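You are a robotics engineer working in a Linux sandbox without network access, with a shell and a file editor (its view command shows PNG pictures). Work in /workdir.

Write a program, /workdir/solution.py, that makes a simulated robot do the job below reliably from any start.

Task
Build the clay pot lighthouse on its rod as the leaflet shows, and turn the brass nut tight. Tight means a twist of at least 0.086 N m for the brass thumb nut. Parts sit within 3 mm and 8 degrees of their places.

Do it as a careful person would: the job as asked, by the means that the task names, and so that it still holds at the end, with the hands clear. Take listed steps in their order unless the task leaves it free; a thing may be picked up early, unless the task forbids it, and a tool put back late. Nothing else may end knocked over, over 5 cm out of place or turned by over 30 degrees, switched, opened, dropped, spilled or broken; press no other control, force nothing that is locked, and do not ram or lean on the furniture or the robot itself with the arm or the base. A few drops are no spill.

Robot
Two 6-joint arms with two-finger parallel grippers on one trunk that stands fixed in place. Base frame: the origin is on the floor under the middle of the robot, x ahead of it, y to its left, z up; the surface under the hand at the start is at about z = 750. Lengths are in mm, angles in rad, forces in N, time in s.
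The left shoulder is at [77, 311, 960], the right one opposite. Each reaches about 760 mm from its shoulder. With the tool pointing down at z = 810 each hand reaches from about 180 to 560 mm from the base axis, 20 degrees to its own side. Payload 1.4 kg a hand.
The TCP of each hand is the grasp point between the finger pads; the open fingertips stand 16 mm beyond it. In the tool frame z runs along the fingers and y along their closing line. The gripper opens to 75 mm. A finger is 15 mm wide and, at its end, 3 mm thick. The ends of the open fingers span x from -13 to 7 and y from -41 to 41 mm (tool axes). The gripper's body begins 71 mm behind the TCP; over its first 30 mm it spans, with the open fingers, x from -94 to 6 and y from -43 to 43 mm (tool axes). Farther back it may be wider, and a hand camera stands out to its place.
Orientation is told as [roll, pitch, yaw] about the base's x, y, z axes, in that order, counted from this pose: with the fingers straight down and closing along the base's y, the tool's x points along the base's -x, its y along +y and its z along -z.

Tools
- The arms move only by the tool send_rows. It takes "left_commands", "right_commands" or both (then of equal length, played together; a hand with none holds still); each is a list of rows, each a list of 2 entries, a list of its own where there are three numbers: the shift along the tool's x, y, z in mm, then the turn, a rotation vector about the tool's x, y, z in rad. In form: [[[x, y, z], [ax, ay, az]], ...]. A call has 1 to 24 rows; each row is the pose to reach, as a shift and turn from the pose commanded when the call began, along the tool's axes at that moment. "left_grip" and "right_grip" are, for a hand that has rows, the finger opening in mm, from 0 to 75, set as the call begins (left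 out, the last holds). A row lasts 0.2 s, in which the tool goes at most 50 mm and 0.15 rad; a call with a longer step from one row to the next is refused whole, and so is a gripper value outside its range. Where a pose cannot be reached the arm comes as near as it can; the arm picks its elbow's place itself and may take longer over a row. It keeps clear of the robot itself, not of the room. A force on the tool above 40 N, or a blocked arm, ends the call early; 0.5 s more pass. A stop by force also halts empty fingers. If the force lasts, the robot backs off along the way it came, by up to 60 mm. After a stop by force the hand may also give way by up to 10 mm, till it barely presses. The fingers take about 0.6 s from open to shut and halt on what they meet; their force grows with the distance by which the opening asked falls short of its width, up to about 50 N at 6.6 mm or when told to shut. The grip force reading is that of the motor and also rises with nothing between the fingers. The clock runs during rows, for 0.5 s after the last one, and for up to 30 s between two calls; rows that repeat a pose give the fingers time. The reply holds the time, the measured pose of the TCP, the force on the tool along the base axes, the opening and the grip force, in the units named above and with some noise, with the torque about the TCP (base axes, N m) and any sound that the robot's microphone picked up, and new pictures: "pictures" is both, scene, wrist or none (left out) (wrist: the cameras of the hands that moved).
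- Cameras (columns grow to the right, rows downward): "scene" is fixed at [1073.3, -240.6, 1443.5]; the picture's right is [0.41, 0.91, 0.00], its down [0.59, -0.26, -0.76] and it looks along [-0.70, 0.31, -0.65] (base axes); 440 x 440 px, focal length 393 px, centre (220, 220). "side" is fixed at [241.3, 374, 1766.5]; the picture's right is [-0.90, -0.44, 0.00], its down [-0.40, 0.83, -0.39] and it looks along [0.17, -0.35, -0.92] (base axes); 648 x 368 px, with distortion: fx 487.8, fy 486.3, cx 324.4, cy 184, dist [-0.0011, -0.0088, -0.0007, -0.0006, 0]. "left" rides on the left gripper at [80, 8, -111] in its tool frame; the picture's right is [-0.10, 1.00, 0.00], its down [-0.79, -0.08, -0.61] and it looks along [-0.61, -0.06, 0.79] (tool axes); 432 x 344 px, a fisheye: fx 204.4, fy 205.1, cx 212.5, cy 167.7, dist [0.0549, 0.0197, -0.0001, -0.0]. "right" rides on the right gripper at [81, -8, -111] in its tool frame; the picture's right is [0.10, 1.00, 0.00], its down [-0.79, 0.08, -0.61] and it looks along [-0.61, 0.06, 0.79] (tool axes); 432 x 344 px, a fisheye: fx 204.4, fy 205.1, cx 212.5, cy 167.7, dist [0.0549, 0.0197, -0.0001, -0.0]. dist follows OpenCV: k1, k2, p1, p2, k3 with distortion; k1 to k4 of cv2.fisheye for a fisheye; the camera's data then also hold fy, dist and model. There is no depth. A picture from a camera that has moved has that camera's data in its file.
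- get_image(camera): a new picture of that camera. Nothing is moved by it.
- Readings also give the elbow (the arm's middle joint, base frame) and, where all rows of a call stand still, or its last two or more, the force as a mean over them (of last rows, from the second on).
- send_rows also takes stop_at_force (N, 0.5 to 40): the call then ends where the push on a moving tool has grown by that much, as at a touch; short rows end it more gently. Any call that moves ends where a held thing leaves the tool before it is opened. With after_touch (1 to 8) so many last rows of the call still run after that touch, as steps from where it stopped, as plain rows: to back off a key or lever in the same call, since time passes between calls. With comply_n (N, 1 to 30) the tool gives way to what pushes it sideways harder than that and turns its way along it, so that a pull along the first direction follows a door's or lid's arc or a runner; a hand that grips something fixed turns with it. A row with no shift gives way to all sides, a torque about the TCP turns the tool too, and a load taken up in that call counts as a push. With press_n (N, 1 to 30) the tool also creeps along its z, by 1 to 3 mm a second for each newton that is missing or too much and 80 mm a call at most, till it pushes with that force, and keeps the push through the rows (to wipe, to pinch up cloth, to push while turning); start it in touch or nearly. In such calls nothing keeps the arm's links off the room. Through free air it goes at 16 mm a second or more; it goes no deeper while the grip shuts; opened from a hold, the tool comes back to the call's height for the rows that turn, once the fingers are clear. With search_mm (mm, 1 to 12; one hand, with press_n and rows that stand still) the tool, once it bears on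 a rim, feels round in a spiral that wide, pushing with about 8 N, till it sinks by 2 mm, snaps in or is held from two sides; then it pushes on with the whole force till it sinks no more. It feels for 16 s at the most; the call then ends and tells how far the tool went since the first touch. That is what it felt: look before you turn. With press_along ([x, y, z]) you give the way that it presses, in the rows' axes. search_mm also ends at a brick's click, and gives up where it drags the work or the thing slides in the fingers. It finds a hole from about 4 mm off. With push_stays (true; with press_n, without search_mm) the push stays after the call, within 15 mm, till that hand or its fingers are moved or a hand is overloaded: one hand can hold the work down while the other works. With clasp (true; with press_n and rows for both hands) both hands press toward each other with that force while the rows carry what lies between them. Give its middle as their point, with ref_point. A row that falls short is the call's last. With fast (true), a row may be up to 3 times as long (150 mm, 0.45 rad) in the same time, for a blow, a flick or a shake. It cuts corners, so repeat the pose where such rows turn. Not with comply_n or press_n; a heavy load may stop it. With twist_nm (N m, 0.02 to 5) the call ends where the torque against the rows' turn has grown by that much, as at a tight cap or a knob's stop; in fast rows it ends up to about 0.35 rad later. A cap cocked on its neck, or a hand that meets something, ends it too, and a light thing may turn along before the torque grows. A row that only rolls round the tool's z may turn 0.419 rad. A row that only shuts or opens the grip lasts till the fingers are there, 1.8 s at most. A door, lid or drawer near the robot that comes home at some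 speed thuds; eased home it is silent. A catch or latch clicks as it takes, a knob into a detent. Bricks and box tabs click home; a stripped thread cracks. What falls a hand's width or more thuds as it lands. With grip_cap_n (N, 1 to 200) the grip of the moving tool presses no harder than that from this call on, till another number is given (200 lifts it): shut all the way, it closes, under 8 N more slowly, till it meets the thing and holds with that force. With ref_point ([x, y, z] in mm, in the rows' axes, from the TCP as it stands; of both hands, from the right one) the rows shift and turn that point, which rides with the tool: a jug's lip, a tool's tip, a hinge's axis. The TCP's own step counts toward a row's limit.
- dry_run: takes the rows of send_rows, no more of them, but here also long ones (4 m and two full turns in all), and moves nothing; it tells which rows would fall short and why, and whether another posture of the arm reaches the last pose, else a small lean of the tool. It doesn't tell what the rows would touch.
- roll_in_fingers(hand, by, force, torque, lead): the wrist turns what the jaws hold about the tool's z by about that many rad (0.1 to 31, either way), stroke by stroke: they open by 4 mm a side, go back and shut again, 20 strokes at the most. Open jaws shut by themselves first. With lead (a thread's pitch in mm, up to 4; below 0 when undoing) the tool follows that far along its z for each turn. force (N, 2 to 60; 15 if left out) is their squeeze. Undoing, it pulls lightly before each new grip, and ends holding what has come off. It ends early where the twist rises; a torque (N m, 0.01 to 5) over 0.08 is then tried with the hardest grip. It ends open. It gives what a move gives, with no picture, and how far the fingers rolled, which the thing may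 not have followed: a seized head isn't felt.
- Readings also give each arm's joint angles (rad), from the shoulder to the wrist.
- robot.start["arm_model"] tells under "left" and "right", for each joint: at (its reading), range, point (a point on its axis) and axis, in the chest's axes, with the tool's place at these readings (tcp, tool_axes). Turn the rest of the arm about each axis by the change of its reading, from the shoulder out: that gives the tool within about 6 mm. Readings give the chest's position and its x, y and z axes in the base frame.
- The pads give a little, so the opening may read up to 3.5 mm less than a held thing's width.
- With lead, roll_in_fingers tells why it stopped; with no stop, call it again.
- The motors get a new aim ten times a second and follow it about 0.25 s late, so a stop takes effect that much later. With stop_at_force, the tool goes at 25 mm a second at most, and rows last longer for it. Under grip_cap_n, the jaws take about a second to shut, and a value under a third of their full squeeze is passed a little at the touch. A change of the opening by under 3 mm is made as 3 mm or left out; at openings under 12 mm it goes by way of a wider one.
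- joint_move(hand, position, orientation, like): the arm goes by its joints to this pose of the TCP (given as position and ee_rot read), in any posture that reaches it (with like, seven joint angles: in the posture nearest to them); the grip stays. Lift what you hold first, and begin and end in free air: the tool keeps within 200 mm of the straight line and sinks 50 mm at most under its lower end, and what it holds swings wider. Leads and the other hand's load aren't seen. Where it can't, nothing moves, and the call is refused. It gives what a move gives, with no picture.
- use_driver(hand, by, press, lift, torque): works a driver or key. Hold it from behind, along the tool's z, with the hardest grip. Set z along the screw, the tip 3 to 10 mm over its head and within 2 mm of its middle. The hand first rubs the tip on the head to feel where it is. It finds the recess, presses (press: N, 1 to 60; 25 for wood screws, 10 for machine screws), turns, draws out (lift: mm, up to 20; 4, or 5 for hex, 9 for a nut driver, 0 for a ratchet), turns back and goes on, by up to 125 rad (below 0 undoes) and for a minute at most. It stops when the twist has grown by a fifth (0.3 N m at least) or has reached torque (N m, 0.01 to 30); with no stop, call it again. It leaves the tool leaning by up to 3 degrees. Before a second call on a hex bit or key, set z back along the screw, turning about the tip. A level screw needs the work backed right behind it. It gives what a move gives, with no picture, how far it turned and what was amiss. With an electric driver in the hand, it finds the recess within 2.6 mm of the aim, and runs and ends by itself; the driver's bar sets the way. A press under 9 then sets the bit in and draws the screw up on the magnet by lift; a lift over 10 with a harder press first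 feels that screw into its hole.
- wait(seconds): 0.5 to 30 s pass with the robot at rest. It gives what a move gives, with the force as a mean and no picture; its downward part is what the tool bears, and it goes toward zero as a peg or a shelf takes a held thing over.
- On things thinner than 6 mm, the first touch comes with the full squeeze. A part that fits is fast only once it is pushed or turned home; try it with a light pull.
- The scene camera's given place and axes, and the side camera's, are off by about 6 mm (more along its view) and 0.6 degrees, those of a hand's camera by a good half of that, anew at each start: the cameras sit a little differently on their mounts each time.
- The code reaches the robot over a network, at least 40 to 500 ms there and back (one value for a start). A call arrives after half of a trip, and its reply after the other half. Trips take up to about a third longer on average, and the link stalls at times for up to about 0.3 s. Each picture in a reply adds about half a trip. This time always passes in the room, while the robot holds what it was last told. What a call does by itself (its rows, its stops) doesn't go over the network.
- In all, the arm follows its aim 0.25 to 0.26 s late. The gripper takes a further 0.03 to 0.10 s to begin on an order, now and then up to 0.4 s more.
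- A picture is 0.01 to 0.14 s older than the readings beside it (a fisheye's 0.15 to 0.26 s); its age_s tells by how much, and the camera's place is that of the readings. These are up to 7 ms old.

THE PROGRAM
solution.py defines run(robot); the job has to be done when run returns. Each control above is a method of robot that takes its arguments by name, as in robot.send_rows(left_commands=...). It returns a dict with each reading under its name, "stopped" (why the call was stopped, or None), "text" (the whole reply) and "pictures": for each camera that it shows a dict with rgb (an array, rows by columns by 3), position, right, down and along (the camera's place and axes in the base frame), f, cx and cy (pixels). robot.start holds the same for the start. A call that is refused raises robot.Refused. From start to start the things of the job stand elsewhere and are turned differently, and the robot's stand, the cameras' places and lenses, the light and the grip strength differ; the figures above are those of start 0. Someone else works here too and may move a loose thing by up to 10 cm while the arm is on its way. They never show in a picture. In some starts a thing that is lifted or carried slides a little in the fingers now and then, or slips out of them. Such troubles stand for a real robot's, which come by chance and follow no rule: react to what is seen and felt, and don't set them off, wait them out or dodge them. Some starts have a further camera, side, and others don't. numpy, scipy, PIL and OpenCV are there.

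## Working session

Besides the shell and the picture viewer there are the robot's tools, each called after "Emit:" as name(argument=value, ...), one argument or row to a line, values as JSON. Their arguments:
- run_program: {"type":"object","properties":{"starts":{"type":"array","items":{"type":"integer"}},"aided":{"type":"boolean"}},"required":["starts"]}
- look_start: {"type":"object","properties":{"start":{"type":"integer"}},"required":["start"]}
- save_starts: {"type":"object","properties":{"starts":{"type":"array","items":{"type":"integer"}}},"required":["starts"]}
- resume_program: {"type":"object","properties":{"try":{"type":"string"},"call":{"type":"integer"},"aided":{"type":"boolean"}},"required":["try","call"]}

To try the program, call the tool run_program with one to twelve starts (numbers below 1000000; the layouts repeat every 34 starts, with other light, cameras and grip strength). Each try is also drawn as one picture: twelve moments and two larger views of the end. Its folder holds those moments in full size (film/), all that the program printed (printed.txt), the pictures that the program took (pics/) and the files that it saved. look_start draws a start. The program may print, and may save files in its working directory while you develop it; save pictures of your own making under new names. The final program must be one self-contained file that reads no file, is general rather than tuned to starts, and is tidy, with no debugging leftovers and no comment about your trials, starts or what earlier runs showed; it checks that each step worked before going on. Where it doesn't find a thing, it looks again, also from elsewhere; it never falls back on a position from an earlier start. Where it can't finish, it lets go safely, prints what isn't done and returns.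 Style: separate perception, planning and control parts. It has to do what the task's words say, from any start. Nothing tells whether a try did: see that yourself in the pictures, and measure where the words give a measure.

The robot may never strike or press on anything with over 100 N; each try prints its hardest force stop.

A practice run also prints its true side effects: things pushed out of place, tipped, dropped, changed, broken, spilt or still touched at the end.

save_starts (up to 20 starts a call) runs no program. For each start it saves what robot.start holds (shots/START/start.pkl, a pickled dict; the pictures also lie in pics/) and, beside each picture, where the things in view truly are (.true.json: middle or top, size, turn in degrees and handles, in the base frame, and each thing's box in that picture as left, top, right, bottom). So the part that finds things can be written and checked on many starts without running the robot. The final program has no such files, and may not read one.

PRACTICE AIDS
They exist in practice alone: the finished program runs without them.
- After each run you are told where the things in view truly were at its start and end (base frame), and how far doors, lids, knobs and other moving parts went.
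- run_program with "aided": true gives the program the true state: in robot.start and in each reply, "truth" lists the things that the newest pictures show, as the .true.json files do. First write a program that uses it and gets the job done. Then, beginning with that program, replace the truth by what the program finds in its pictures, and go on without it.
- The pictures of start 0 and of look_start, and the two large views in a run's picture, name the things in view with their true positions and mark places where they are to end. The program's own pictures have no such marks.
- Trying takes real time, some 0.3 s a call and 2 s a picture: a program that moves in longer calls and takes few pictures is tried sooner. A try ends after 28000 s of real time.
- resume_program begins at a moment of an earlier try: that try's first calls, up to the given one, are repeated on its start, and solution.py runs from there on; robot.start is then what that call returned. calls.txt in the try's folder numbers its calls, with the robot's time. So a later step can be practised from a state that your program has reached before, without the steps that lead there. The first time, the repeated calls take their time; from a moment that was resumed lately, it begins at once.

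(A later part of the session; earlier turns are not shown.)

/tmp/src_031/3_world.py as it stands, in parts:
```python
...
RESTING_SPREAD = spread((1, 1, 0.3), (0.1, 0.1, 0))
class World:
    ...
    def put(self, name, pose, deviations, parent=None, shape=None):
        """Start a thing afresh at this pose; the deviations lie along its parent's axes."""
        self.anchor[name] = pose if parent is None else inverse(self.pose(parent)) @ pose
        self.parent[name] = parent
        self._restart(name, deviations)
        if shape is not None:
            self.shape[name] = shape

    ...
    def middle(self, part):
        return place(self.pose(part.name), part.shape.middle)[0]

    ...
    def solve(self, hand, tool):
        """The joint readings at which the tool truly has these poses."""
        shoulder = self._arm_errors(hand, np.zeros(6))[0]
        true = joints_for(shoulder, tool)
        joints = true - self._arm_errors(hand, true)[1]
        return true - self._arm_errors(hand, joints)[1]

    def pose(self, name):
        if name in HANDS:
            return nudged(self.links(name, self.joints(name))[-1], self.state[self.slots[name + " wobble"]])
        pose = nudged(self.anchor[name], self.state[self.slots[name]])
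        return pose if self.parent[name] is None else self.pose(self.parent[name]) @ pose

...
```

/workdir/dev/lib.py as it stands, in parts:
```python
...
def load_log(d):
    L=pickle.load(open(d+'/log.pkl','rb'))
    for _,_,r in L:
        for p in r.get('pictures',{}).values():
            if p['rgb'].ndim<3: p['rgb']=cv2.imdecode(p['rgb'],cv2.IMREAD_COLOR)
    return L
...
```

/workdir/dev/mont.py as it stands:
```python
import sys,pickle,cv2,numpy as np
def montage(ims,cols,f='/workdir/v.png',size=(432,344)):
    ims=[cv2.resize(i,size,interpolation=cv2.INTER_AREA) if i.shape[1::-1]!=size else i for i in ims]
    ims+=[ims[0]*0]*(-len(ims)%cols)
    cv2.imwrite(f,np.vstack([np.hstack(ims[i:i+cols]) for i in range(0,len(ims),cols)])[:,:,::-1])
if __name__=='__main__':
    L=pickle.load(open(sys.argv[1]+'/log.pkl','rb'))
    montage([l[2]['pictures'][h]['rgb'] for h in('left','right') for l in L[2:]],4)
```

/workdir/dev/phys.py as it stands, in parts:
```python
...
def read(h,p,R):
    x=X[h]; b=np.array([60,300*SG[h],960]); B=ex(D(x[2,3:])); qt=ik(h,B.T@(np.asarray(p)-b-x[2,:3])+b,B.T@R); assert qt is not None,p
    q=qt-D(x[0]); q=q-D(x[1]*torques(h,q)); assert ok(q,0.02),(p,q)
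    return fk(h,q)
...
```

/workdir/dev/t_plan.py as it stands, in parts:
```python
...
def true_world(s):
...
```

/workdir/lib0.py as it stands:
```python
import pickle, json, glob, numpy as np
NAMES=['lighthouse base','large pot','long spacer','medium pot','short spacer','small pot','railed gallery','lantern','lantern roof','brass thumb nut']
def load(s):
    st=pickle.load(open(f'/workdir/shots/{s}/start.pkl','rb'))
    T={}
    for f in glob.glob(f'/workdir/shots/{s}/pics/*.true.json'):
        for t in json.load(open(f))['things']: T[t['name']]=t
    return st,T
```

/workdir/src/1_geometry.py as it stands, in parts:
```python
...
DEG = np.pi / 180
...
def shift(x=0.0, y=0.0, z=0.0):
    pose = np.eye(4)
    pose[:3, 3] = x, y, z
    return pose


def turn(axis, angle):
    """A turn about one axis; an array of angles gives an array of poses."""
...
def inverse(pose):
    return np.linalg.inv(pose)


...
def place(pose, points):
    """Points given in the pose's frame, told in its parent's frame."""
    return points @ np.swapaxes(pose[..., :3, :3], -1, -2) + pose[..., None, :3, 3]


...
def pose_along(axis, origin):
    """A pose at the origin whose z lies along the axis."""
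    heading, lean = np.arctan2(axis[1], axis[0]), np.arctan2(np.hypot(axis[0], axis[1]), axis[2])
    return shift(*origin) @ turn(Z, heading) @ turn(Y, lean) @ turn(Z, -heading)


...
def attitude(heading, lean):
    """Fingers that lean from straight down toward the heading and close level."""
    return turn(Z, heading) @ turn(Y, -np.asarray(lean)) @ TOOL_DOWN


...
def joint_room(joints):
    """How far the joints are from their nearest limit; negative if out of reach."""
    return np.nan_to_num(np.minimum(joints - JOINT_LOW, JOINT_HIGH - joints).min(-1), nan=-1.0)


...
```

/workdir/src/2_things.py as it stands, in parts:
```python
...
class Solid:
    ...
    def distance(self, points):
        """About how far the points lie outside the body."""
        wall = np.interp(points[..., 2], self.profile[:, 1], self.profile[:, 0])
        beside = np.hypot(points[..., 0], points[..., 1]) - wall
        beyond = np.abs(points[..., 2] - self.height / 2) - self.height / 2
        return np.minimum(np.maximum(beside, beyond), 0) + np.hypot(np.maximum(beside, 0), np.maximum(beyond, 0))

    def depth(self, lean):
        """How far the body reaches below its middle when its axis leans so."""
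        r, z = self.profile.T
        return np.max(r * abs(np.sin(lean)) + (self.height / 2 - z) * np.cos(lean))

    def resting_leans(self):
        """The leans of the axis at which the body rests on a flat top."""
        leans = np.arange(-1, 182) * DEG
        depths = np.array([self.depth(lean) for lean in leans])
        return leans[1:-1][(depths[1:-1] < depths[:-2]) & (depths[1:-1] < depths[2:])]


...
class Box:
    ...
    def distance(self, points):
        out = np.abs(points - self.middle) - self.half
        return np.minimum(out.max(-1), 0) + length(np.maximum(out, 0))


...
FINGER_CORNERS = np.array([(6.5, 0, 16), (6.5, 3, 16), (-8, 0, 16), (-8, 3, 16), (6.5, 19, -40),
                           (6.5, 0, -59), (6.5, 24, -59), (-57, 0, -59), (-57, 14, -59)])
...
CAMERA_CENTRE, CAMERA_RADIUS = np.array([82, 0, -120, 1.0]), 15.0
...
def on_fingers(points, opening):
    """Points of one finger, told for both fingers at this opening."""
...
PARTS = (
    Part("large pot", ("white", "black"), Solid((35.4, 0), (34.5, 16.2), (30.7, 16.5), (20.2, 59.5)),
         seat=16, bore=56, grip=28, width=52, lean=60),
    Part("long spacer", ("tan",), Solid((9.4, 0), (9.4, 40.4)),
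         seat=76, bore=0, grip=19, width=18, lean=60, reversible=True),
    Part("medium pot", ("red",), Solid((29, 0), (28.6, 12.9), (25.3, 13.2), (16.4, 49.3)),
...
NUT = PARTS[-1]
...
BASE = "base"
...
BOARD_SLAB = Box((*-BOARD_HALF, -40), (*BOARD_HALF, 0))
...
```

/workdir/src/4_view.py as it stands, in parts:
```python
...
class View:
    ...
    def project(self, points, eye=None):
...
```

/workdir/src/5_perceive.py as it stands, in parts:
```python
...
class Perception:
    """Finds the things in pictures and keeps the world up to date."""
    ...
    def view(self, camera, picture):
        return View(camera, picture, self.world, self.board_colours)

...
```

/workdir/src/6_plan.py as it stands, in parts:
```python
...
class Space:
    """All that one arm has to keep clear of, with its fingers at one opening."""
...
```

View /workdir/runs/051_start282/film.png

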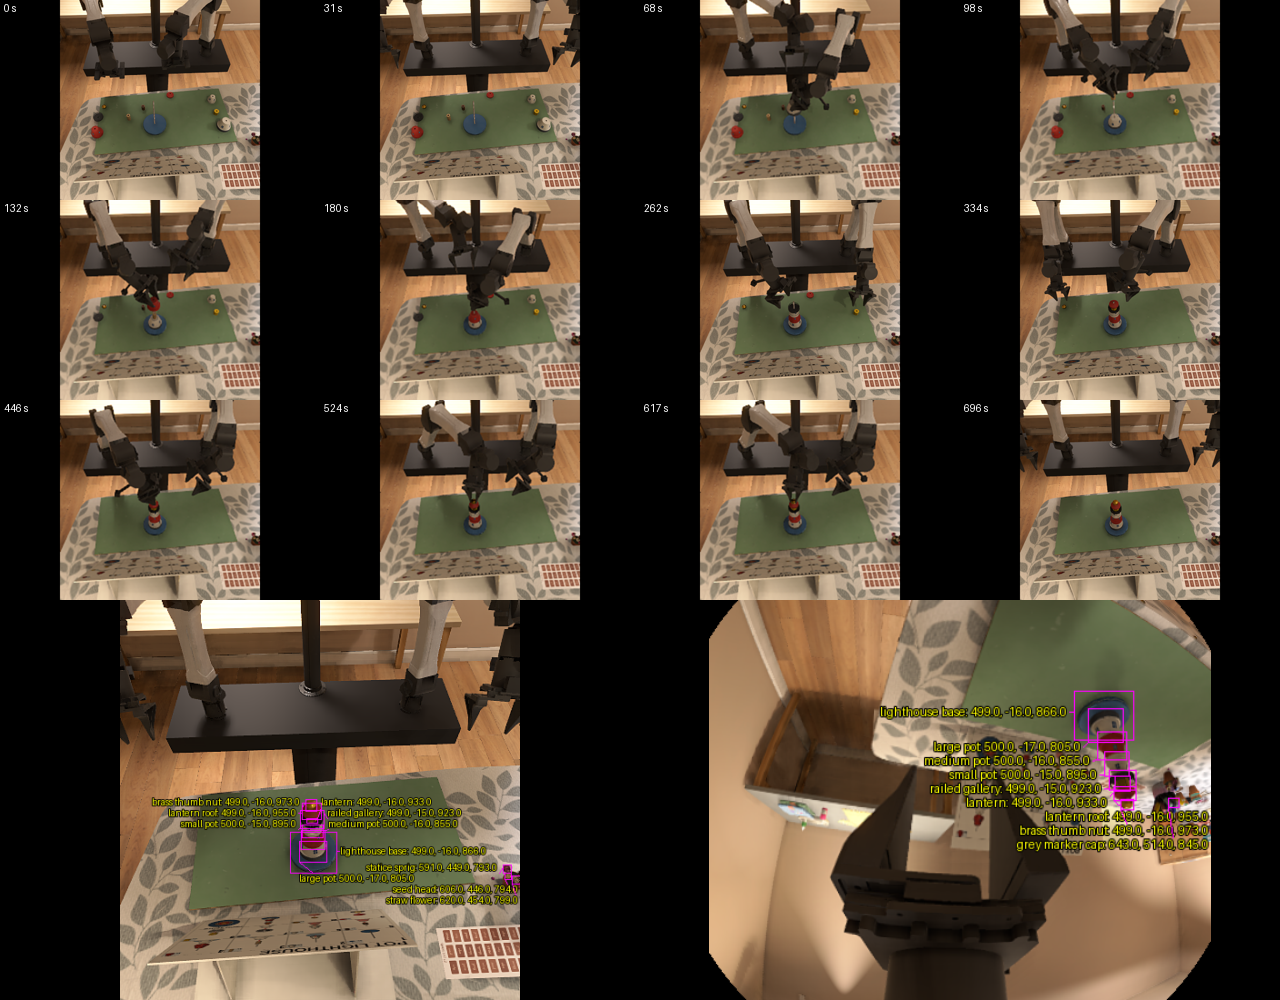

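View /workdir/runs/047_start270/film.png

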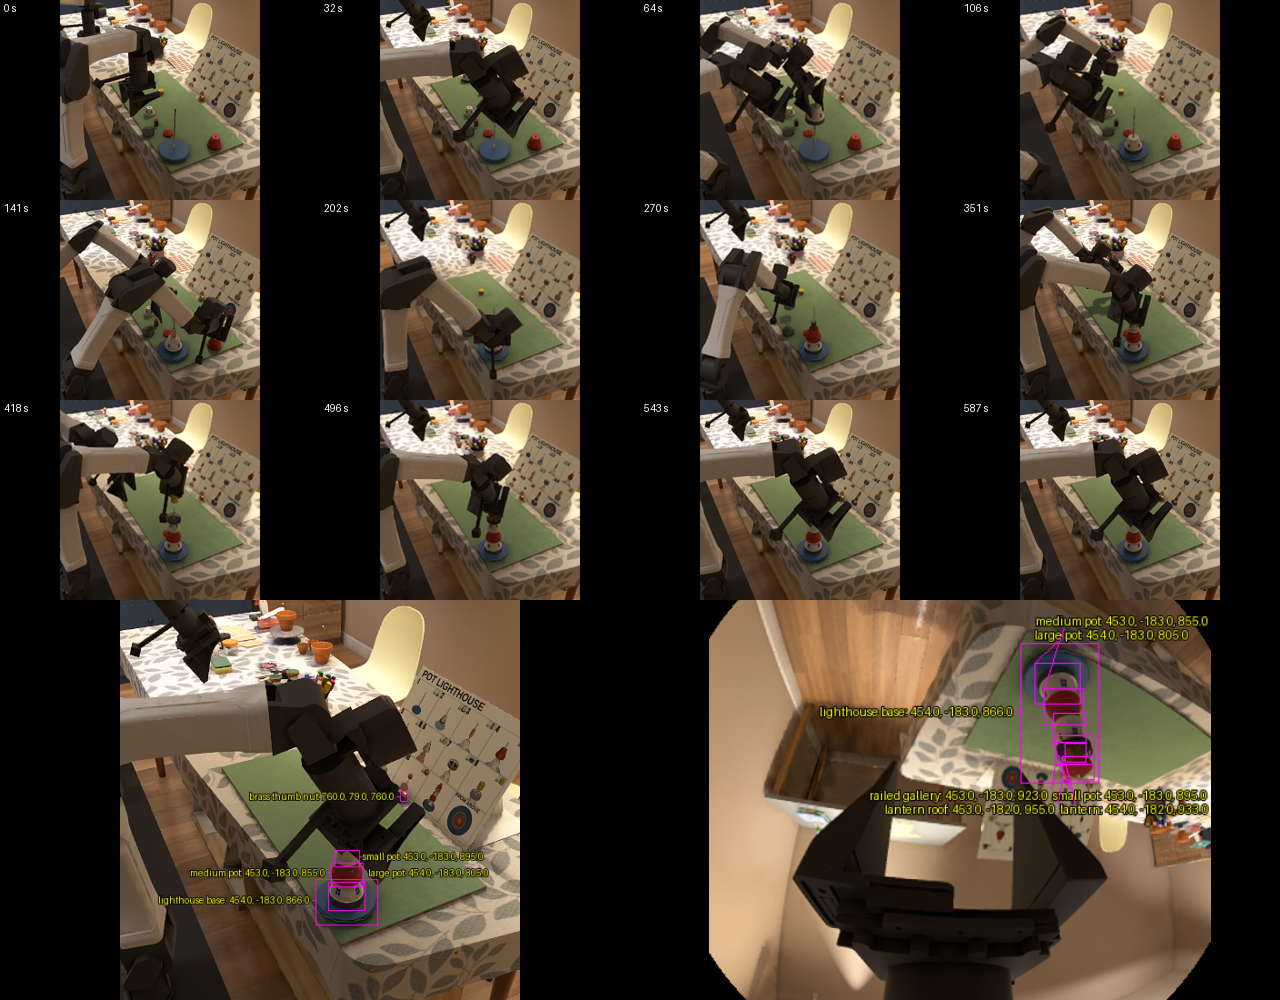

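```bash
cd /workdir; cat src/2_things.py; cat dev/t_plan.py; ls -d runs/*start{32,66,100,134,168,202,236,270} 2>/dev/null
```

```text
# --- Shapes -------------------------------------------------------------------

class Solid:
    """A body of revolution, given by (radius, height) corners from foot to top."""

    def __init__(self, *profile):
        self.profile = np.array(profile, float)
        self.radius, self.height = self.profile[:, 0].max(), self.profile[-1, 1]
        self.middle = np.array([0, 0, self.height / 2])
        self.extent = np.hypot(self.radius, self.height / 2)
        self.rims = place(turn(Z, np.arange(16) * np.pi / 8), np.insert(self.profile, 1, 0, 1)).reshape(-1, 3)

    def outline(self, eye, step):
        """Points and tangents of the rims and flanks that show as edges from the eye."""
        points, tangents = [], []
        for r, z in self.profile:
            a = np.linspace(0, 2 * np.pi, int(np.clip(2 * np.pi * r / step, 6, 70)), endpoint=False)
            points.append(np.c_[r * np.cos(a), r * np.sin(a), z + 0 * a])
            tangents.append(np.c_[-np.sin(a), np.cos(a), 0 * a])
        for (r0, z0), (r1, z1) in zip(self.profile, self.profile[1:]):
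            grazing = (r0 + (r1 - r0) / (z1 - z0) * (eye[2] - z0)) / (np.hypot(eye[0], eye[1]) + 1e-9)
            if z1 - z0 < 1.5 or abs(grazing) >= 1:
                continue
            count = int(np.clip((z1 - z0) / step, 2, 40))
            share = (np.arange(count)[:, None] + 0.5) / count
            for a in np.arctan2(eye[1], eye[0]) + np.arccos(grazing) * np.array([-1, 1]):
                low, high = (np.array([r * np.cos(a), r * np.sin(a), z]) for r, z in ((r0, z0), (r1, z1)))
                points.append(low + share * (high - low))
                tangents.append(np.tile(unit(high - low), (count, 1)))
        points, tangents = np.vstack(points), np.vstack(tangents)
        seen = ~self.hides(points, eye)
        return points[seen], tangents[seen]

    def skin(self, eye):
        """Points spread over the faces that are turned well toward the eye."""
        corners = np.vstack([(0.4 * self.profile[0, 0], 0), self.profile, (0.4 * self.profile[-1, 0], self.height)])
        a = np.linspace(0, 2 * np.pi, 14, endpoint=False)
        points, area = [], self.radius * (self.radius + self.height)
        for (r0, z0), (r1, z1) in zip(corners, corners[1:]):
            rings = round(5 * (r0 + r1) / 2 * np.hypot(r1 - r0, z1 - z0) / area + 0.2)
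            normal = unit(np.c_[(z1 - z0) * np.cos(a), (z1 - z0) * np.sin(a), r0 - r1 + 0 * a])
            for share in (np.arange(rings) + 0.5) / max(rings, 1):
                r, z = r0 + share * (r1 - r0), z0 + share * (z1 - z0)
                ring = np.c_[r * np.cos(a), r * np.sin(a), z + 0 * a]
                points.append(ring[np.sum(normal * unit(eye - ring), 1) > 0.35])
        return np.vstack(points)

    def hides(self, points, eye):
        """Which of the points this body hides from the eye."""
        way = unit(eye - points)
        nearest = np.sum((self.middle - points) * way, 1)
        first = np.maximum(nearest - self.extent, 0)[:, None]
        span = np.maximum(nearest[:, None] + self.extent - first, 0)
        share = np.linspace(0.02, 1, 28) ** np.where(first > 0, 1, 2)
        ray = points[:, None] + way[:, None] * (first + span * share)[..., None]
        wall = np.interp(ray[..., 2], self.profile[:, 1], self.profile[:, 0], left=0, right=0)
        return np.any(np.hypot(ray[..., 0], ray[..., 1]) < wall - 0.01, axis=1)

    def distance(self, points):
        """About how far the points lie outside the body."""
        wall = np.interp(points[..., 2], self.profile[:, 1], self.profile[:, 0])
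        beside = np.hypot(points[..., 0], points[..., 1]) - wall
        beyond = np.abs(points[..., 2] - self.height / 2) - self.height / 2
        return np.minimum(np.maximum(beside, beyond), 0) + np.hypot(np.maximum(beside, 0), np.maximum(beyond, 0))

    def depth(self, lean):
        """How far the body reaches below its middle when its axis leans so."""
        r, z = self.profile.T
        return np.max(r * abs(np.sin(lean)) + (self.height / 2 - z) * np.cos(lean))

    def resting_leans(self):
        """The leans of the axis at which the body rests on a flat top."""
        leans = np.arange(-1, 182) * DEG
        depths = np.array([self.depth(lean) for lean in leans])
        return leans[1:-1][(depths[1:-1] < depths[:-2]) & (depths[1:-1] < depths[2:])]


class Railed(Solid):
    """A thin, dark deck with a railing round its edge, through which the deck's far rim shows."""

    def __init__(self, radius, thickness, height):
        super().__init__((radius, 0), (radius, height))
        self.deck = Solid((radius, 0), (radius, thickness))

    def skin(self, eye):
        return self.deck.skin(eye)

    def outline(self, eye, step):
        points, tangents = super().outline(eye, step)
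        rim, along = Solid(self.deck.profile[-1]).outline(eye, step)
        toward = unit(eye[:2]) / self.radius
        far, plain = rim[:, :2] @ toward < -0.4, (points[:, 2] < self.height) | (points[:, :2] @ toward < 0.3)
        return np.vstack([points[plain], rim[far]]), np.vstack([tangents[plain], along[far]])


class Lines:
    """A shape that is known by some of its straight edges."""

    def __init__(self, *chains):
        self.chains = [np.array(chain, float) for chain in chains]
        corners = np.vstack(self.chains)
        self.middle = (corners.min(0) + corners.max(0)) / 2
        self.extent = length(corners - self.middle).max()

    def outline(self, _eye, step):
        points, tangents = [], []
        for chain in self.chains:
            for a, b in zip(chain, chain[1:]):
                count = int(np.clip(length(b - a) / step, 1, 80))
                points.append(a + (np.arange(count)[:, None] + 0.5) / count * (b - a))
                tangents.append(np.tile(unit(b - a), (count, 1)))
        return np.vstack(points), np.vstack(tangents)


class Box:
    def __init__(self, low, high):
        self.middle, self.half = np.add(high, low) / 2, np.subtract(high, low) / 2

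    def distance(self, points):
        out = np.abs(points - self.middle) - self.half
        return np.minimum(out.max(-1), 0) + length(np.maximum(out, 0))


# --- The gripper, in the tool frame; a finger's y counts from its pad -----------

FINGER_CORNERS = np.array([(6.5, 0, 16), (6.5, 3, 16), (-8, 0, 16), (-8, 3, 16), (6.5, 19, -40),
                           (6.5, 0, -59), (6.5, 24, -59), (-57, 0, -59), (-57, 14, -59)])
FINGER_EDGES = ([(6.5, 2.94, 14), (6.5, 4.37, 6), (6.5, 5.92, -3), (6.5, 7.77, -12), (6.5, 12.07, -22),
                 (6.5, 16.18, -32)], [(-6.24, 0, 14), (-13.84, 0, 6), (-20.97, 0, -4), (-29.81, 0, -18)])
FINGER_BALLS = np.array([(3.5, 1.5, 13, 3), (-5, 1.5, 13, 3), (2.5, 2.5, 0, 4), (-13, 2.5, 0, 4),
                         (1, 4.5, -15, 5.5), (-11, 4, -15, 5), (-23, 3, -15, 5), (-1, 8, -32, 8), (-17, 6, -32, 7),
                         (-33, 4, -32, 6), (-4, 12, -50, 11), (-25, 9, -50, 10), (-44, 6, -50, 8)])
FINGER_RIM = Lines([(6.5, 3, 16), (6.5, 24, -59), (-67, 25, -53), (-6, 3, 12)]).outline(None, 8.0)[0]
PALM_RIM = Lines([(-90, -62, -100), (-90, -62, -46), (-90, 62, -46), (-90, 62, -100)]).outline(None, 8.0)[0]
CAMERA_CENTRE, CAMERA_RADIUS = np.array([82, 0, -120, 1.0]), 15.0
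PALM_CORNERS = np.array(list(itertools.product((-94, 6), (-52, 52), (-54, -125))), float)


def on_fingers(points, opening):
    """Points of one finger, told for both fingers at this opening."""
    points = np.array(points, float)
    points[:, 1] += opening / 2
    mirrored = points.copy()
    mirrored[:, 1] *= -1
    return points, mirrored


def arm_balls(frames):
    """Centres and radii of balls that cover an arm from its elbow to the palm and camera."""
    centres = [place(frames[link], np.array(points, float)) for link, points, _ in ARM_BALLS]
    return np.concatenate(centres, -2), np.concatenate([[r] * len(points) for _, points, r in ARM_BALLS])


ARM_BALLS = (
    (1, [(0, 0, z) for z in (90, 150, 210, 264)], 46),
    (2, [(30, 0, 55), (80, 0, 60), (130, 0, 60), (180, 0, 60), (245, 0, 60)], 42),
    (3, [(40, 0, 20), (74, 0, 25), (74, 0, -10)], 42),
    (6, [(-44, 0, -110), (-44, 0, -140)], 38),
    (6, [(x, y, -83) for x in (-72, -44, -16) for y in (-29, 0, 29)], 24),
    (6, [(10, 0, -135), (40, 0, -133), (65, 0, -128)], 14),
    (6, [(82, y, -119) for y in (-12, 12)], 17),
)
OPEN_FINGERS = Lines(*(chain for edge in FINGER_EDGES for chain in on_fingers(edge, FULL_OPENING)))

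PLATFORM_FRONT = 160.0
PLATFORM = Box((-80, -430, 803), (PLATFORM_FRONT, 430, 857))      # the beam that the arms stand on
ARM_FOOT = Solid((62, 0), (62, 160))                              # stands on it, round the shoulder
ARM_FEET = {hand: shift(z=-103) @ SHOULDER[hand] for hand in HANDS}
PLATFORM_PIECES = [np.array(list(itertools.product((x, x + 80), (y, y + 86), (803, 857))), float)
                   for x in (0, 80) for y in range(-430, 430, 86)]


# --- The things of the job ------------------------------------------------------

@dataclass(frozen=True)
class Part:
    name: str
    colours: tuple
    shape: Solid
    seat: float          # height of its foot over the board once it is built in
    bore: float          # height over its foot at which the rod has to find its hole
    grip: float          # height over its foot down to which the fingers reach
    width: float         # the opening that is read while it is held there
    lean: float          # the hand's best lean from the part's axis, in degrees
    back: float = 0.0    # how far the fingers best stay back, so that their tips meet a narrow rim at its widest
    reversible: bool = False


PARTS = (
    Part("large pot", ("white", "black"), Solid((35.4, 0), (34.5, 16.2), (30.7, 16.5), (20.2, 59.5)),
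         seat=16, bore=56, grip=28, width=52, lean=60),
    Part("long spacer", ("tan",), Solid((9.4, 0), (9.4, 40.4)),
         seat=76, bore=0, grip=19, width=18, lean=60, reversible=True),
    Part("medium pot", ("red",), Solid((29, 0), (28.6, 12.9), (25.3, 13.2), (16.4, 49.3)),
         seat=71, bore=45, grip=22, width=43, lean=58),
    Part("short spacer", ("brown",), Solid((9.3, 0), (9.3, 31.1)),
         seat=121, bore=0, grip=9, width=18, lean=44, reversible=True),
    Part("small pot", ("white",), Solid((23.7, 0), (23.1, 10.6), (20.3, 10.9), (13.5, 39.8)),
         seat=116, bore=36, grip=2.2, width=46, lean=46, back=4),
    Part("railed gallery", ("black",), Railed(25.8, 4.0, 14.4),
         seat=156, bore=0, grip=2.2, width=51, lean=36),
    Part("lantern", ("yellow",), Solid((12.6, 0), (12.6, 25.7)),
         seat=161, bore=0, grip=11, width=24.5, lean=40, reversible=True),
    Part("lantern roof", ("red",), Solid((20.7, 0), (20.8, 7.4), (4.5, 17.5)),
         seat=187, bore=0, grip=2.0, width=40.5, lean=36),
    Part("brass thumb nut", ("brass", "olive"), Solid((7, 0), (11.5, 2), (11.6, 11.2), (6.5, 16.1), (1.3, 17.9)),
         seat=205, bore=0, grip=2.0, width=22, lean=36),
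)
NUT = PARTS[-1]
NUT_MOUTH = np.vstack([(0, 0, 0.8), 5.8 * turn(Z, np.arange(8) * np.pi / 4)[:, :3, 0]])     # its hole, and round it
ROD_TOP = 213.0
DISC = Solid((59.9, 0), (59.9, 14.6))
ROD = Solid((2.6, 0), (2.6, ROD_TOP))
STAND = Solid(*DISC.profile, (ROD.radius, DISC.height + 0.2), (ROD.radius, ROD_TOP))
STAND.skin = DISC.skin      # the rod has no colour of its own
BASE = "base"
SHAPES = {BASE: DISC, **{part.name: part.shape for part in PARTS}}
COLOURS = {BASE: ("blue",), **{part.name: part.colours for part in PARTS}}
REVERSIBLE = {part.name for part in PARTS if part.reversible}
BOARD_TOP, TABLE_TOP = 759.0, 750.0
BOARD_HALF = np.array([170.0, 350.0])     # its x points away from the robot
BOARD = Lines([(*(BOARD_HALF * corner), 0) for corner in ((1, 1), (-1, 1), (-1, -1), (1, -1), (1, 1))])
BOARD_SLAB = Box((*-BOARD_HALF, -40), (*BOARD_HALF, 0))
# Room that is left to the leaflet on its stand and to the craft things beyond the board, in the board's frame.
SURROUNDINGS = ((Box((0, -235, 0), (220, 235, 300)), shift(BOARD_HALF[0] + 28, -55, -9) @ turn(Y, 24 * DEG)),
                (Box((105, 405, -9), (450, 900, 120)), np.eye(4)))
exec(open('/workdir/dev/lib.py').read())
def true_world(s):
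    st,T=load(s); per=Perception(st); w=per.world
    t=T.get('green project board')
    if t: w.put('board',shift(*t['centre'][:2],759)@turn(Z,(t['yaw']+90)*DEG),np.zeros(6),shape=BOARD)
    else:
        V=[per.view(c,p) for c,p in st['pictures'].items() if c not in HANDS]; per.find_board(V); [per.fit_board(v) for v in V]
    w.put(BASE,truth_pose(T['lighthouse base'],0),RESTING_SPREAD,shape=STAND)
    for p in PARTS:
        t=T[p.name]; c=np.array(t['centre']); lean=t['tilt']*DEG
        out=per.ground(c)[2]
        if t['tilt']==90 and abs(t['size'][0]-t['size'][1])>=0 and s in (2,19,30): out=np.array([-out[1],out[0],0])
        pose=pose_along(out*np.sin(lean)+[0,0,np.cos(lean)],c)@shift(*-p.shape.middle)
        if not lean: pose=truth_pose(t,0)
        w.put(p.name,pose,RESTING_SPREAD,shape=p.shape)
    return per
if __name__=='__main__':
  for s in map(int,sys.argv[1:]):
    per=true_world(s); w=per.world; pl=Planner(w); t0=time.time(); line=''
    for p in PARTS:
        for k in range(3):
            g=pl.fetch(p)
            if g is None: line+=' NONE(%s)'%p.name[:9]; break
            line+=' %s%d:%.0f'%(g.hand[0],np.degrees(np.arccos(-g.hold[2,2])).round(),g.cost)
            if g.set_down is None: break
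            line+='>'; w.put(p.name,g.set_down,RESTING_SPREAD)
        if g is not None and g.set_down is None:
            sp,sh,_=pl.mount_spin(g.hand,p,g.hold); B=pl.mount_poses(p,sp,g.hold,sh); O=pl.observe_from(OTHER[g.hand],B)
            if not len(O): line+='!obs'
            elif abs(unit(O[0][:2,2])@unit(B[0,:2,1]))<.75: line+='~'
        w.put(p.name,w.pose(BASE)@shift(z=p.seat),RESTING_SPREAD,BASE)
    hold=shift(-3.5,0,14)@attitude(0,42*DEG)
    print(s,line,'nut',[round(-np.degrees(np.diff(pl._nut_sweep(h,20))[0])) for h in HANDS],'%.0fs'%(time.time()-t0),flush=True)
runs/039_start32
runs/040_start202
runs/047_start270
```

```bash
cd /workdir; cat > /tmp/r1.py <<'E'
exec(open('/workdir/dev/t_plan.py').read().split("if __name__")[0])
st,T=load(32)
for k in ('brass thumb nut','green project board','pot lighthouse leaflet'): print(k,T.get(k))
per=true_world(32); w=per.world
print(w.pose('board')); print(place(inverse(w.pose('board')),w.middle(NUT)))
print(st['arm_model']['left'])
E
python3 /tmp/r1.py; ls runs/039_start32/pics | grep -v json | tail -32 | tr '\n' ' '; tail -12 runs/039_start32/trace.txt | cut -c1-220;  tail -12 runs/040_start202/trace.txt | cut -c1-220
```

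```text
brass thumb nut {'name': 'brass thumb nut', 'centre': [760.0, 79.0, 760.0], 'size': [23.0, 23.0, 18.0], 'yaw': 42.0, 'tilt': 143, 'foot_top_z': [743.0, 777.0]}
green project board {'name': 'green project board', 'centre': [565.0, 79.0, 754.0], 'size': [700.0, 340.0, 9.0], 'yaw': -90.0, 'tilt': 0, 'foot_top_z': [750.0, 759.0], 'box': [-6, 145, 227, 255]}
pot lighthouse leaflet None
[[  1.   0.   0. 565.]
 [  0.   1.   0.  79.]
 [  0.   0.   1. 759.]
 [  0.   0.   0.   1.]]
[[195.   0.   1.]]
{'at': [-0.48712, 0.09931, 0.0, 1.7202, 1.3268, 1.5769, -0.48695], 'range': [[-2.58309, 3.01942], [-1.53589, 2.05949], [0.0, 0.0], [0.03491, 3.05433], [-1.53589, 1.53589], [0.03491, 3.10669], [-2.05949, 2.05949]], 'point': [[60.0, 300.0, -40.9], [77.7, 309.3, 0.0], [77.7, 309.3, 0.0], [100.8, 321.6, 262.7], [323.7, 439.7, 260.5], [358.3, 458.0, 186.4], [323.1, 439.7, 151.2]], 'axis': [[0.0, 0.0, -1.0], [-0.4682, 0.8836, 0.0], [0.0, 0.0, 0.0], [-0.4682, 0.8836, 0.0], [-0.4682, 0.8836, 0.0], [0.8836, 0.4682, -0.0048], [0.007, -0.0031, 1.0]], 'slides': [False, False, False, False, False, False, False], 'tcp': [278.2, 440.0, 20.6], 'tool_axes': [[-1.0, -0.0003, 0.007], [-0.0003, 1.0, 0.0031], [-0.007, 0.0031, -1.0]]}
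000_left.png 000_right.png 000_scene.png 000_side.png 325/501 found {'brass thumb nut': [[0.6, -0.0, -0.8], [755.8, 84.4, 767.5]]}
325/501 TROUBLE no hand can take the brass thumb nut where it is
333/522 offers [('brass thu', [np.float64(0.04), np.float64(-0.01), np.float64(0.97), np.float64(0.07), np.float64(0.53), np.float64(0.68), np.float64(0.34), np.float64(0.33)])]
333/522 found {'brass thumb nut': [[0.6, 0.0, -0.8], [755.5, 84.4, 767.7]]}
333/522 TROUBLE no hand can take the brass thumb nut where it is
341/543 offers [('brass thu', [np.float64(0.03), np.float64(-0.01), np.float64(1.0)])]
341/543 found {'brass thumb nut': [[0.6, -0.0, -0.8], [755.7, 84.3, 767.8]]}
341/543 TROUBLE no hand can take the brass thumb nut where it is
349/562 offers [('brass thu', [np.float64(0.03), np.float64(0.0), np.float64(0.99), np.float64(0.05), np.float64(0.5), np.float64(0.67), np.float64(0.37), np.float64(0.33)])]
349/562 found {'brass thumb nut': [[0.6, 0.0, -0.8], [755.7, 84.4, 767.7]]}
349/562 TROUBLE no hand can take the brass thumb nut where it is
351/568 real 1040 cpu 49tail: cannot open 'runs/039_start32/trace.txt' for reading: No such file or directory
```

```bash
cd /workdir; cat > /tmp/r2.py <<'E'
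exec(open('/workdir/dev/t_plan.py').read().split("if __name__")[0])
per=true_world(32); w=per.world
for p in PARTS[:-1]: w.put(p.name,w.pose(BASE)@shift(z=p.seat),RESTING_SPREAD,BASE)
c=np.array([758,81,762.])
res=[]
for opening in (28,34):
  sp=Space(w,'left',opening,ignore=[NUT.name],tight=True)
  for back in (4,8,11):
    G=np.array(list(itertools.product(np.arange(-50,15,3),np.arange(50,82,1.5),np.arange(-115,116,5))))*DEG
    tools=shift(*c)@attitude(G[:,0],G[:,1])@turn(Z,G[:,2])@shift(z=-back)
    J=w.solve('left',tools); ok=joint_room(J)>0.02
    gaps=np.concatenate([sp.gaps(j) for j in np.array_split(J[ok],20)])
    # true lowest points of fingers
    fc=place(tools[ok],np.vstack(on_fingers(FINGER_CORNERS,opening)))
    low=np.minimum(fc[...,2]-750,BOARD_SLAB.distance(place(inverse(w.pose('board')),fc))).min(-1)
    cam=(tools[ok]@CAMERA_CENTRE)[:,2]-15-759
    sc=np.minimum(gaps.min(-1),low+3)
    for k in np.argsort(-sc)[:4]:
        print(opening,back,np.degrees(G[ok][k]).round(),'gap',gaps[k].min().round(1),gaps[k].argmin(),'finger low',low[k].round(1),'cam',cam[k].round(1),'tilt of closing',np.degrees(np.arcsin(abs(tools[ok][k,2,1]))).round(),np.degrees(J[ok][k]).round())
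E
python3 /tmp/r2.py
```

```text
28 4 [-38.  53.  90.] gap -4.9 0 finger low -8.8 cam 62.6 tilt of closing 53.0 [-17.  89. -65.  13. -17. 103.]
28 4 [-35.  53.  90.] gap -4.9 0 finger low -8.8 cam 62.6 tilt of closing 53.0 [-18.  89. -64.  12. -14. 101.]
28 4 [-26.  53.  90.] gap -5.7 0 finger low -8.8 cam 62.6 tilt of closing 53.0 [-20.  90. -67.  12.  -5.  94.]
28 4 [-32.  53.  90.] gap -4.9 0 finger low -8.8 cam 62.6 tilt of closing 53.0 [-18.  89. -64.  11. -11.  98.]
28 8 [  1.  52. -90.] gap -2.7 0 finger low -6.3 cam 67.7 tilt of closing 52.0 [ -18.   88.  -64.   15.   15. -102.]
28 8 [  4.  52. -90.] gap -2.7 0 finger low -6.3 cam 67.7 tilt of closing 52.0 [ -18.   89.  -66.   16.   17. -104.]
28 8 [-32.  52.  90.] gap -2.7 0 finger low -6.3 cam 67.7 tilt of closing 52.0 [-18.  88. -64.  14. -11.  99.]
28 8 [ -5.  52. -90.] gap -2.7 0 finger low -6.3 cam 67.7 tilt of closing 52.0 [-16.  88. -65.  14.   9. -97.]
28 11 [  1.  50. -90.] gap 0.0 0 finger low -4.2 cam 72.2 tilt of closing 50.0 [ -18.   89.  -68.   19.   14. -102.]
28 11 [ -5.  50. -90.] gap 0.0 0 finger low -4.2 cam 72.2 tilt of closing 50.0 [-16.  89. -68.  18.   9. -97.]
28 11 [ -2.  50. -90.] gap 0.0 0 finger low -4.2 cam 72.2 tilt of closing 50.0 [ -17.   88.  -67.   18.   11. -100.]
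28 11 [-35.  50.  90.] gap 0.0 0 finger low -4.2 cam 72.2 tilt of closing 50.0 [-18.  89. -67.  18. -13. 101.]
34 4 [  1.  60. -50.] gap -7.7 0 finger low -10.9 cam 3.2 tilt of closing 42.0 [-18.  89. -63.   4.  17. -60.]
34 4 [ -2.  60. -50.] gap -7.3 0 finger low -10.9 cam 3.2 tilt of closing 42.0 [-18.  88. -62.   3.  14. -58.]
34 4 [ -8.  60. -50.] gap -7.3 0 finger low -10.9 cam 3.2 tilt of closing 42.0 [-16.  88. -62.   2.   7. -54.]
34 4 [-11.  60. -50.] gap -7.3 0 finger low -10.9 cam 3.2 tilt of closing 42.0 [-16.  89. -64.   3.   4. -52.]
34 8 [-23.  59.  45.] gap -5.6 0 finger low -8.2 cam 4.2 tilt of closing 37.0 [-19.  90. -67.   7.  -3.  47.]
34 8 [-11.  59. -45.] gap -5.6 0 finger low -8.2 cam 4.2 tilt of closing 37.0 [-16.  89. -67.   7.   4. -48.]
34 8 [-26.  59.  45.] gap -5.6 0 finger low -8.2 cam 4.2 tilt of closing 37.0 [-18.  89. -65.   6.  -6.  49.]
34 8 [ -8.  59. -45.] gap -5.6 0 finger low -8.2 cam 4.2 tilt of closing 37.0 [-17.  88. -65.   6.   7. -49.]
34 11 [-26.  58.  45.] gap -1.9 0 finger low -6.5 cam 9.5 tilt of closing 37.0 [-18.  89. -68.  10.  -6.  49.]
34 11 [-29.  58.  45.] gap -1.9 0 finger low -6.5 cam 9.5 tilt of closing 37.0 [-18.  89. -67.  10.  -9.  51.]
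34 11 [ -2.  58. -45.] gap -1.9 0 finger low -6.5 cam 9.5 tilt of closing 37.0 [-18.  89. -68.  11.  13. -54.]
34 11 [-32.  58.  45.] gap -1.9 0 finger low -6.5 cam 9.5 tilt of closing 37.0 [-17.  89. -68.  10. -13.  53.]
```

```bash
cd /workdir; cat > /tmp/r3.py <<'E'
exec(open('/workdir/dev/t_plan.py').read().split("if __name__")[0])
per=true_world(32); w=per.world
for p in PARTS[:-1]: w.put(p.name,w.pose(BASE)@shift(z=p.seat),RESTING_SPREAD,BASE)
pose=pose_along(np.array([.6,0,-.8]),np.array([760,79,760.]))@shift(*-NUT.shape.middle)
print(pose, np.degrees(NUT.shape.resting_leans()), NUT.shape.depth(143*DEG))
for opening in (30,34,39):
  sp=Space(w,'left',opening,ignore=[NUT.name],tight=True)
  G=np.array(list(itertools.product(np.arange(-180,180,2.5),np.arange(110,181,3),(4,8,11),(0,2,4,6))))
  tools=np.array([pose@turn(Z,s*DEG)@shift(z=h)@attitude(0,l*DEG)@shift(z=-b) for s,l,b,h in G])
  J=w.solve('left',tools); ok=(joint_room(J)>0.02)&(tools[:,2,2]<-0.2)
  gaps=np.concatenate([sp.gaps(j) for j in np.array_split(J[ok],20)])
  fc=place(tools[ok],np.vstack(on_fingers(FINGER_CORNERS,opening)))
  low=np.minimum(fc[...,2]-750,BOARD_SLAB.distance(place(inverse(w.pose('board')),fc))).min(-1)
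  cam=(tools[ok]@CAMERA_CENTRE)[:,2]-15-759
  sc=np.minimum(gaps.min(-1),low+3)
  for k in np.argsort(-sc)[:6]:
        print(opening,G[ok][k].round(),'gaps',gaps[k].round()[:3],'finger low',low[k].round(1),'cam',cam[k].round(1),'tilt of closing',np.degrees(np.arcsin(abs(tools[ok][k,2,1]))).round(),np.degrees(J[ok][k]).round(),tools[ok][k][:3,3].round())
E
python3 /tmp/r3.py; python3 - <<'E'
import sys; exec(open('/workdir/dev/lib.py').read())
L=load_log('/workdir/runs/040_start202'); ims=[]
c=np.array([760,79,760.])
per=Perception(L[0][2])
for n in range(326,350):
    for cam,p in L[n][2].get('pictures',{}).items():
        v=per.view(cam,p); u=v.project(c[None])[0]; k=6
        ims.append(cv2.warpAffine(p['rgb'],np.float32([[k,0,200-k*u[0]],[0,k,200-k*u[1]]]),(400,400),flags=cv2.INTER_CUBIC)[...,::-1])
cv2.imwrite('/tmp/a.png',np.hstack(ims[:4]))
E
```

```text
[[ -0.8    0.     0.6  754.63]
 [  0.     1.     0.    79.  ]
 [ -0.6    0.    -0.8  767.16]
 [  0.     0.     0.     1.  ]] [  0.  90. 137. 161. 180.] 9.622041547326459
```

View /tmp/a.png

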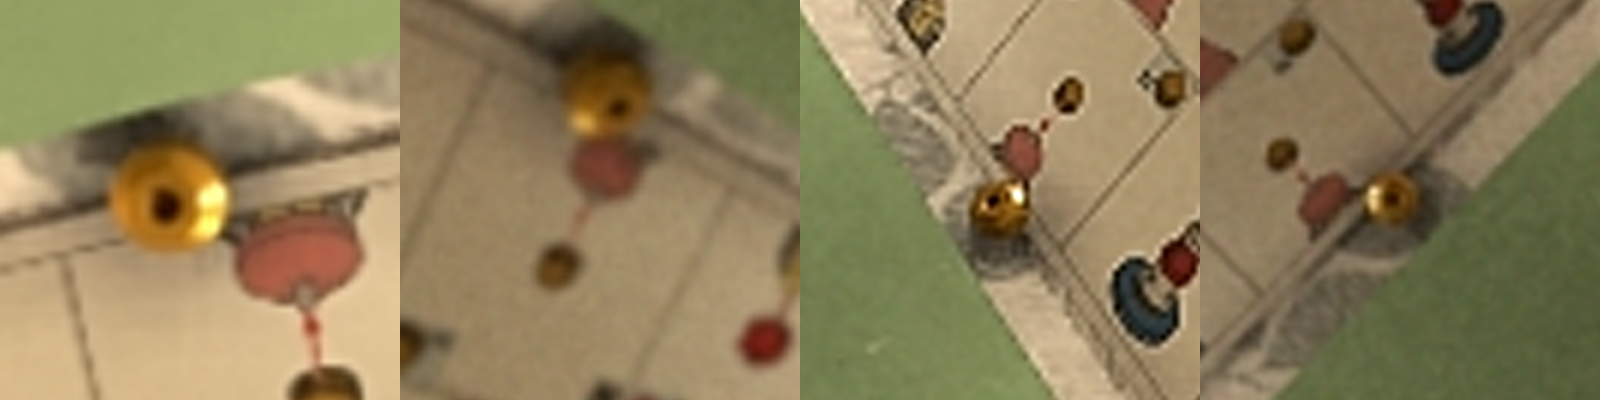

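```bash
cd /workdir; sed -i 's/np.arange(110,181,3)/np.arange(-180,-109,3)/' /tmp/r3.py; python3 /tmp/r3.py
```

```text
[[ -0.8    0.     0.6  754.63]
 [  0.     1.     0.    79.  ]
 [ -0.6    0.    -0.8  767.16]
 [  0.     0.     0.     1.  ]] [  0.  90. 137. 161. 180.] 9.622041547326459
30 [  65. -147.   11.    0.] gaps [  1.  20. 257.] finger low 0.5 cam 9.8 tilt of closing 33.0 [-16.  87. -66.  11. -16.  51.] [747.  84. 773.]
30 [  58. -150.   11.    0.] gaps [ -1.  21. 268.] finger low 1.0 cam 7.1 tilt of closing 30.0 [-17.  87. -65.   9. -11.  43.] [747.  84. 773.]
30 [  62. -147.   11.    0.] gaps [ -2.  20. 259.] finger low 0.6 cam 6.5 tilt of closing 32.0 [-16.  86. -62.   7. -15.  48.] [747.  84. 773.]
30 [  68. -144.   11.    0.] gaps [ -3.  20. 252.] finger low 0.4 cam 6.5 tilt of closing 34.0 [-15.  86. -63.   8. -20.  53.] [747.  85. 773.]
30 [  58. -150.   11.    2.] gaps [ -3.  19. 268.] finger low -0.6 cam 5.5 tilt of closing 30.0 [-17.  88. -68.  10. -11.  43.] [748.  84. 771.]
30 [  62. -147.    8.    0.] gaps [ -4.  17. 261.] finger low -0.9 cam 4.9 tilt of closing 32.0 [-17.  88. -67.  10. -15.  48.] [749.  83. 771.]
34 [  65. -147.   11.    0.] gaps [  1.  19. 257.] finger low -0.6 cam 9.8 tilt of closing 33.0 [-16.  87. -66.  11. -16.  51.] [747.  84. 773.]
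34 [  58. -150.   11.    0.] gaps [ -1.  20. 268.] finger low -0.0 cam 7.1 tilt of closing 30.0 [-17.  87. -65.   9. -11.  43.] [747.  84. 773.]
34 [  62. -147.   11.    0.] gaps [ -2.  19. 259.] finger low -0.4 cam 6.5 tilt of closing 32.0 [-16.  86. -62.   7. -15.  48.] [747.  84. 773.]
34 [  68. -144.   11.    0.] gaps [ -3.  19. 252.] finger low -0.8 cam 6.5 tilt of closing 34.0 [-15.  86. -63.   8. -20.  53.] [747.  85. 773.]
34 [  58. -150.   11.    2.] gaps [ -3.  18. 268.] finger low -1.6 cam 5.5 tilt of closing 30.0 [-17.  88. -68.  10. -11.  43.] [748.  84. 771.]
34 [  62. -147.    8.    0.] gaps [ -4.  17. 261.] finger low -2.0 cam 4.9 tilt of closing 32.0 [-17.  88. -67.  10. -15.  48.] [749.  83. 771.]
39 [  65. -147.   11.    0.] gaps [  1.  18. 257.] finger low -2.0 cam 9.8 tilt of closing 33.0 [-16.  87. -66.  11. -16.  51.] [747.  84. 773.]
39 [  58. -150.   11.    0.] gaps [ -1.  19. 268.] finger low -1.3 cam 7.1 tilt of closing 30.0 [-17.  87. -65.   9. -11.  43.] [747.  84. 773.]
39 [  62. -147.   11.    0.] gaps [ -2.  18. 259.] finger low -1.8 cam 6.5 tilt of closing 32.0 [-16.  86. -62.   7. -15.  48.] [747.  84. 773.]
39 [  68. -144.   11.    0.] gaps [ -3.  18. 252.] finger low -2.1 cam 6.5 tilt of closing 34.0 [-15.  86. -63.   8. -20.  53.] [747.  85. 773.]
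39 [  58. -150.   11.    2.] gaps [ -3.  17. 268.] finger low -2.9 cam 5.5 tilt of closing 30.0 [-17.  88. -68.  10. -11.  43.] [748.  84. 771.]
39 [  62. -147.    8.    0.] gaps [ -4.  16. 261.] finger low -3.3 cam 4.9 tilt of closing 32.0 [-17.  88. -67.  10. -15.  48.] [749.  83. 771.]
```

```bash
cd /workdir; cmp solution.py dev/vers/final_048.py && cmp solution.py runs/051_start283/solution.py && cmp solution.py runs/048_start272/solution.py && echo "same file in both runs"; grep -n "open(\|pickle\|truth\|LOG" solution.py; python3 - <<'E'
import glob,os,re
for d in sorted(glob.glob('runs/048_*')+glob.glob('runs/051_*')):
    if d.endswith('276'): continue
    P=sorted((int(f[:3]),f[4:-4]) for f in os.listdir(d+'/pics') if f.endswith('.png') and f[:3]!='000')
    S={n:c for n,c in P}; hits=[]
    for n,c in P:
        if c=='scene':
            m=n+1+(S.get(n+1)=='side')
            if S.get(m)=='left' and S.get(m+1)=='right': hits.append(n)
    print(d,hits)
E
```

```text
same file in both runs
runs/048_start272 [86]
runs/048_start273 []
runs/048_start274 []
runs/048_start275 []
runs/048_start292 []
runs/051_start278 []
runs/051_start279 []
runs/051_start280 []
runs/051_start281 []
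runs/051_start282 []
runs/051_start283 []
```

```bash
cd /workdir; python3 - <<'E'
import cv2,numpy as np,os
d='runs/048_start272/pics/'
F=sorted(f for f in os.listdir(d) if f.endswith('.png') and 72<=int(f[:3])<=118); print(F)
F=[f for f in F if 'side' not in f][:12]
ims=[]
for n in F:
    im=cv2.imread(d+n); h,w=im.shape[:2]; k=min(400/w,340/h); im=cv2.resize(im,None,fx=k,fy=k,interpolation=cv2.INTER_AREA)
    c=np.zeros((340,400,3),np.uint8); c[:im.shape[0],:im.shape[1]]=im; cv2.putText(c,n,(5,15),0,0.5,(0,255,255),1); ims.append(c)
ims+=[0*ims[0]]*(12-len(ims))
cv2.imwrite('/tmp/a.png',np.vstack([np.hstack(ims[k:k+4]) for k in (0,4,8)]))
E
```

```text
['080_left.png', '081_right.png', '084_scene.png', '085_left.png', '086_scene.png', '087_side.png', '088_left.png', '089_right.png', '091_left.png', '095_right.png', '098_scene.png', '099_side.png', '102_left.png', '104_left.png', '108_left.png', '110_left.png', '113_left.png', '116_right.png']
```

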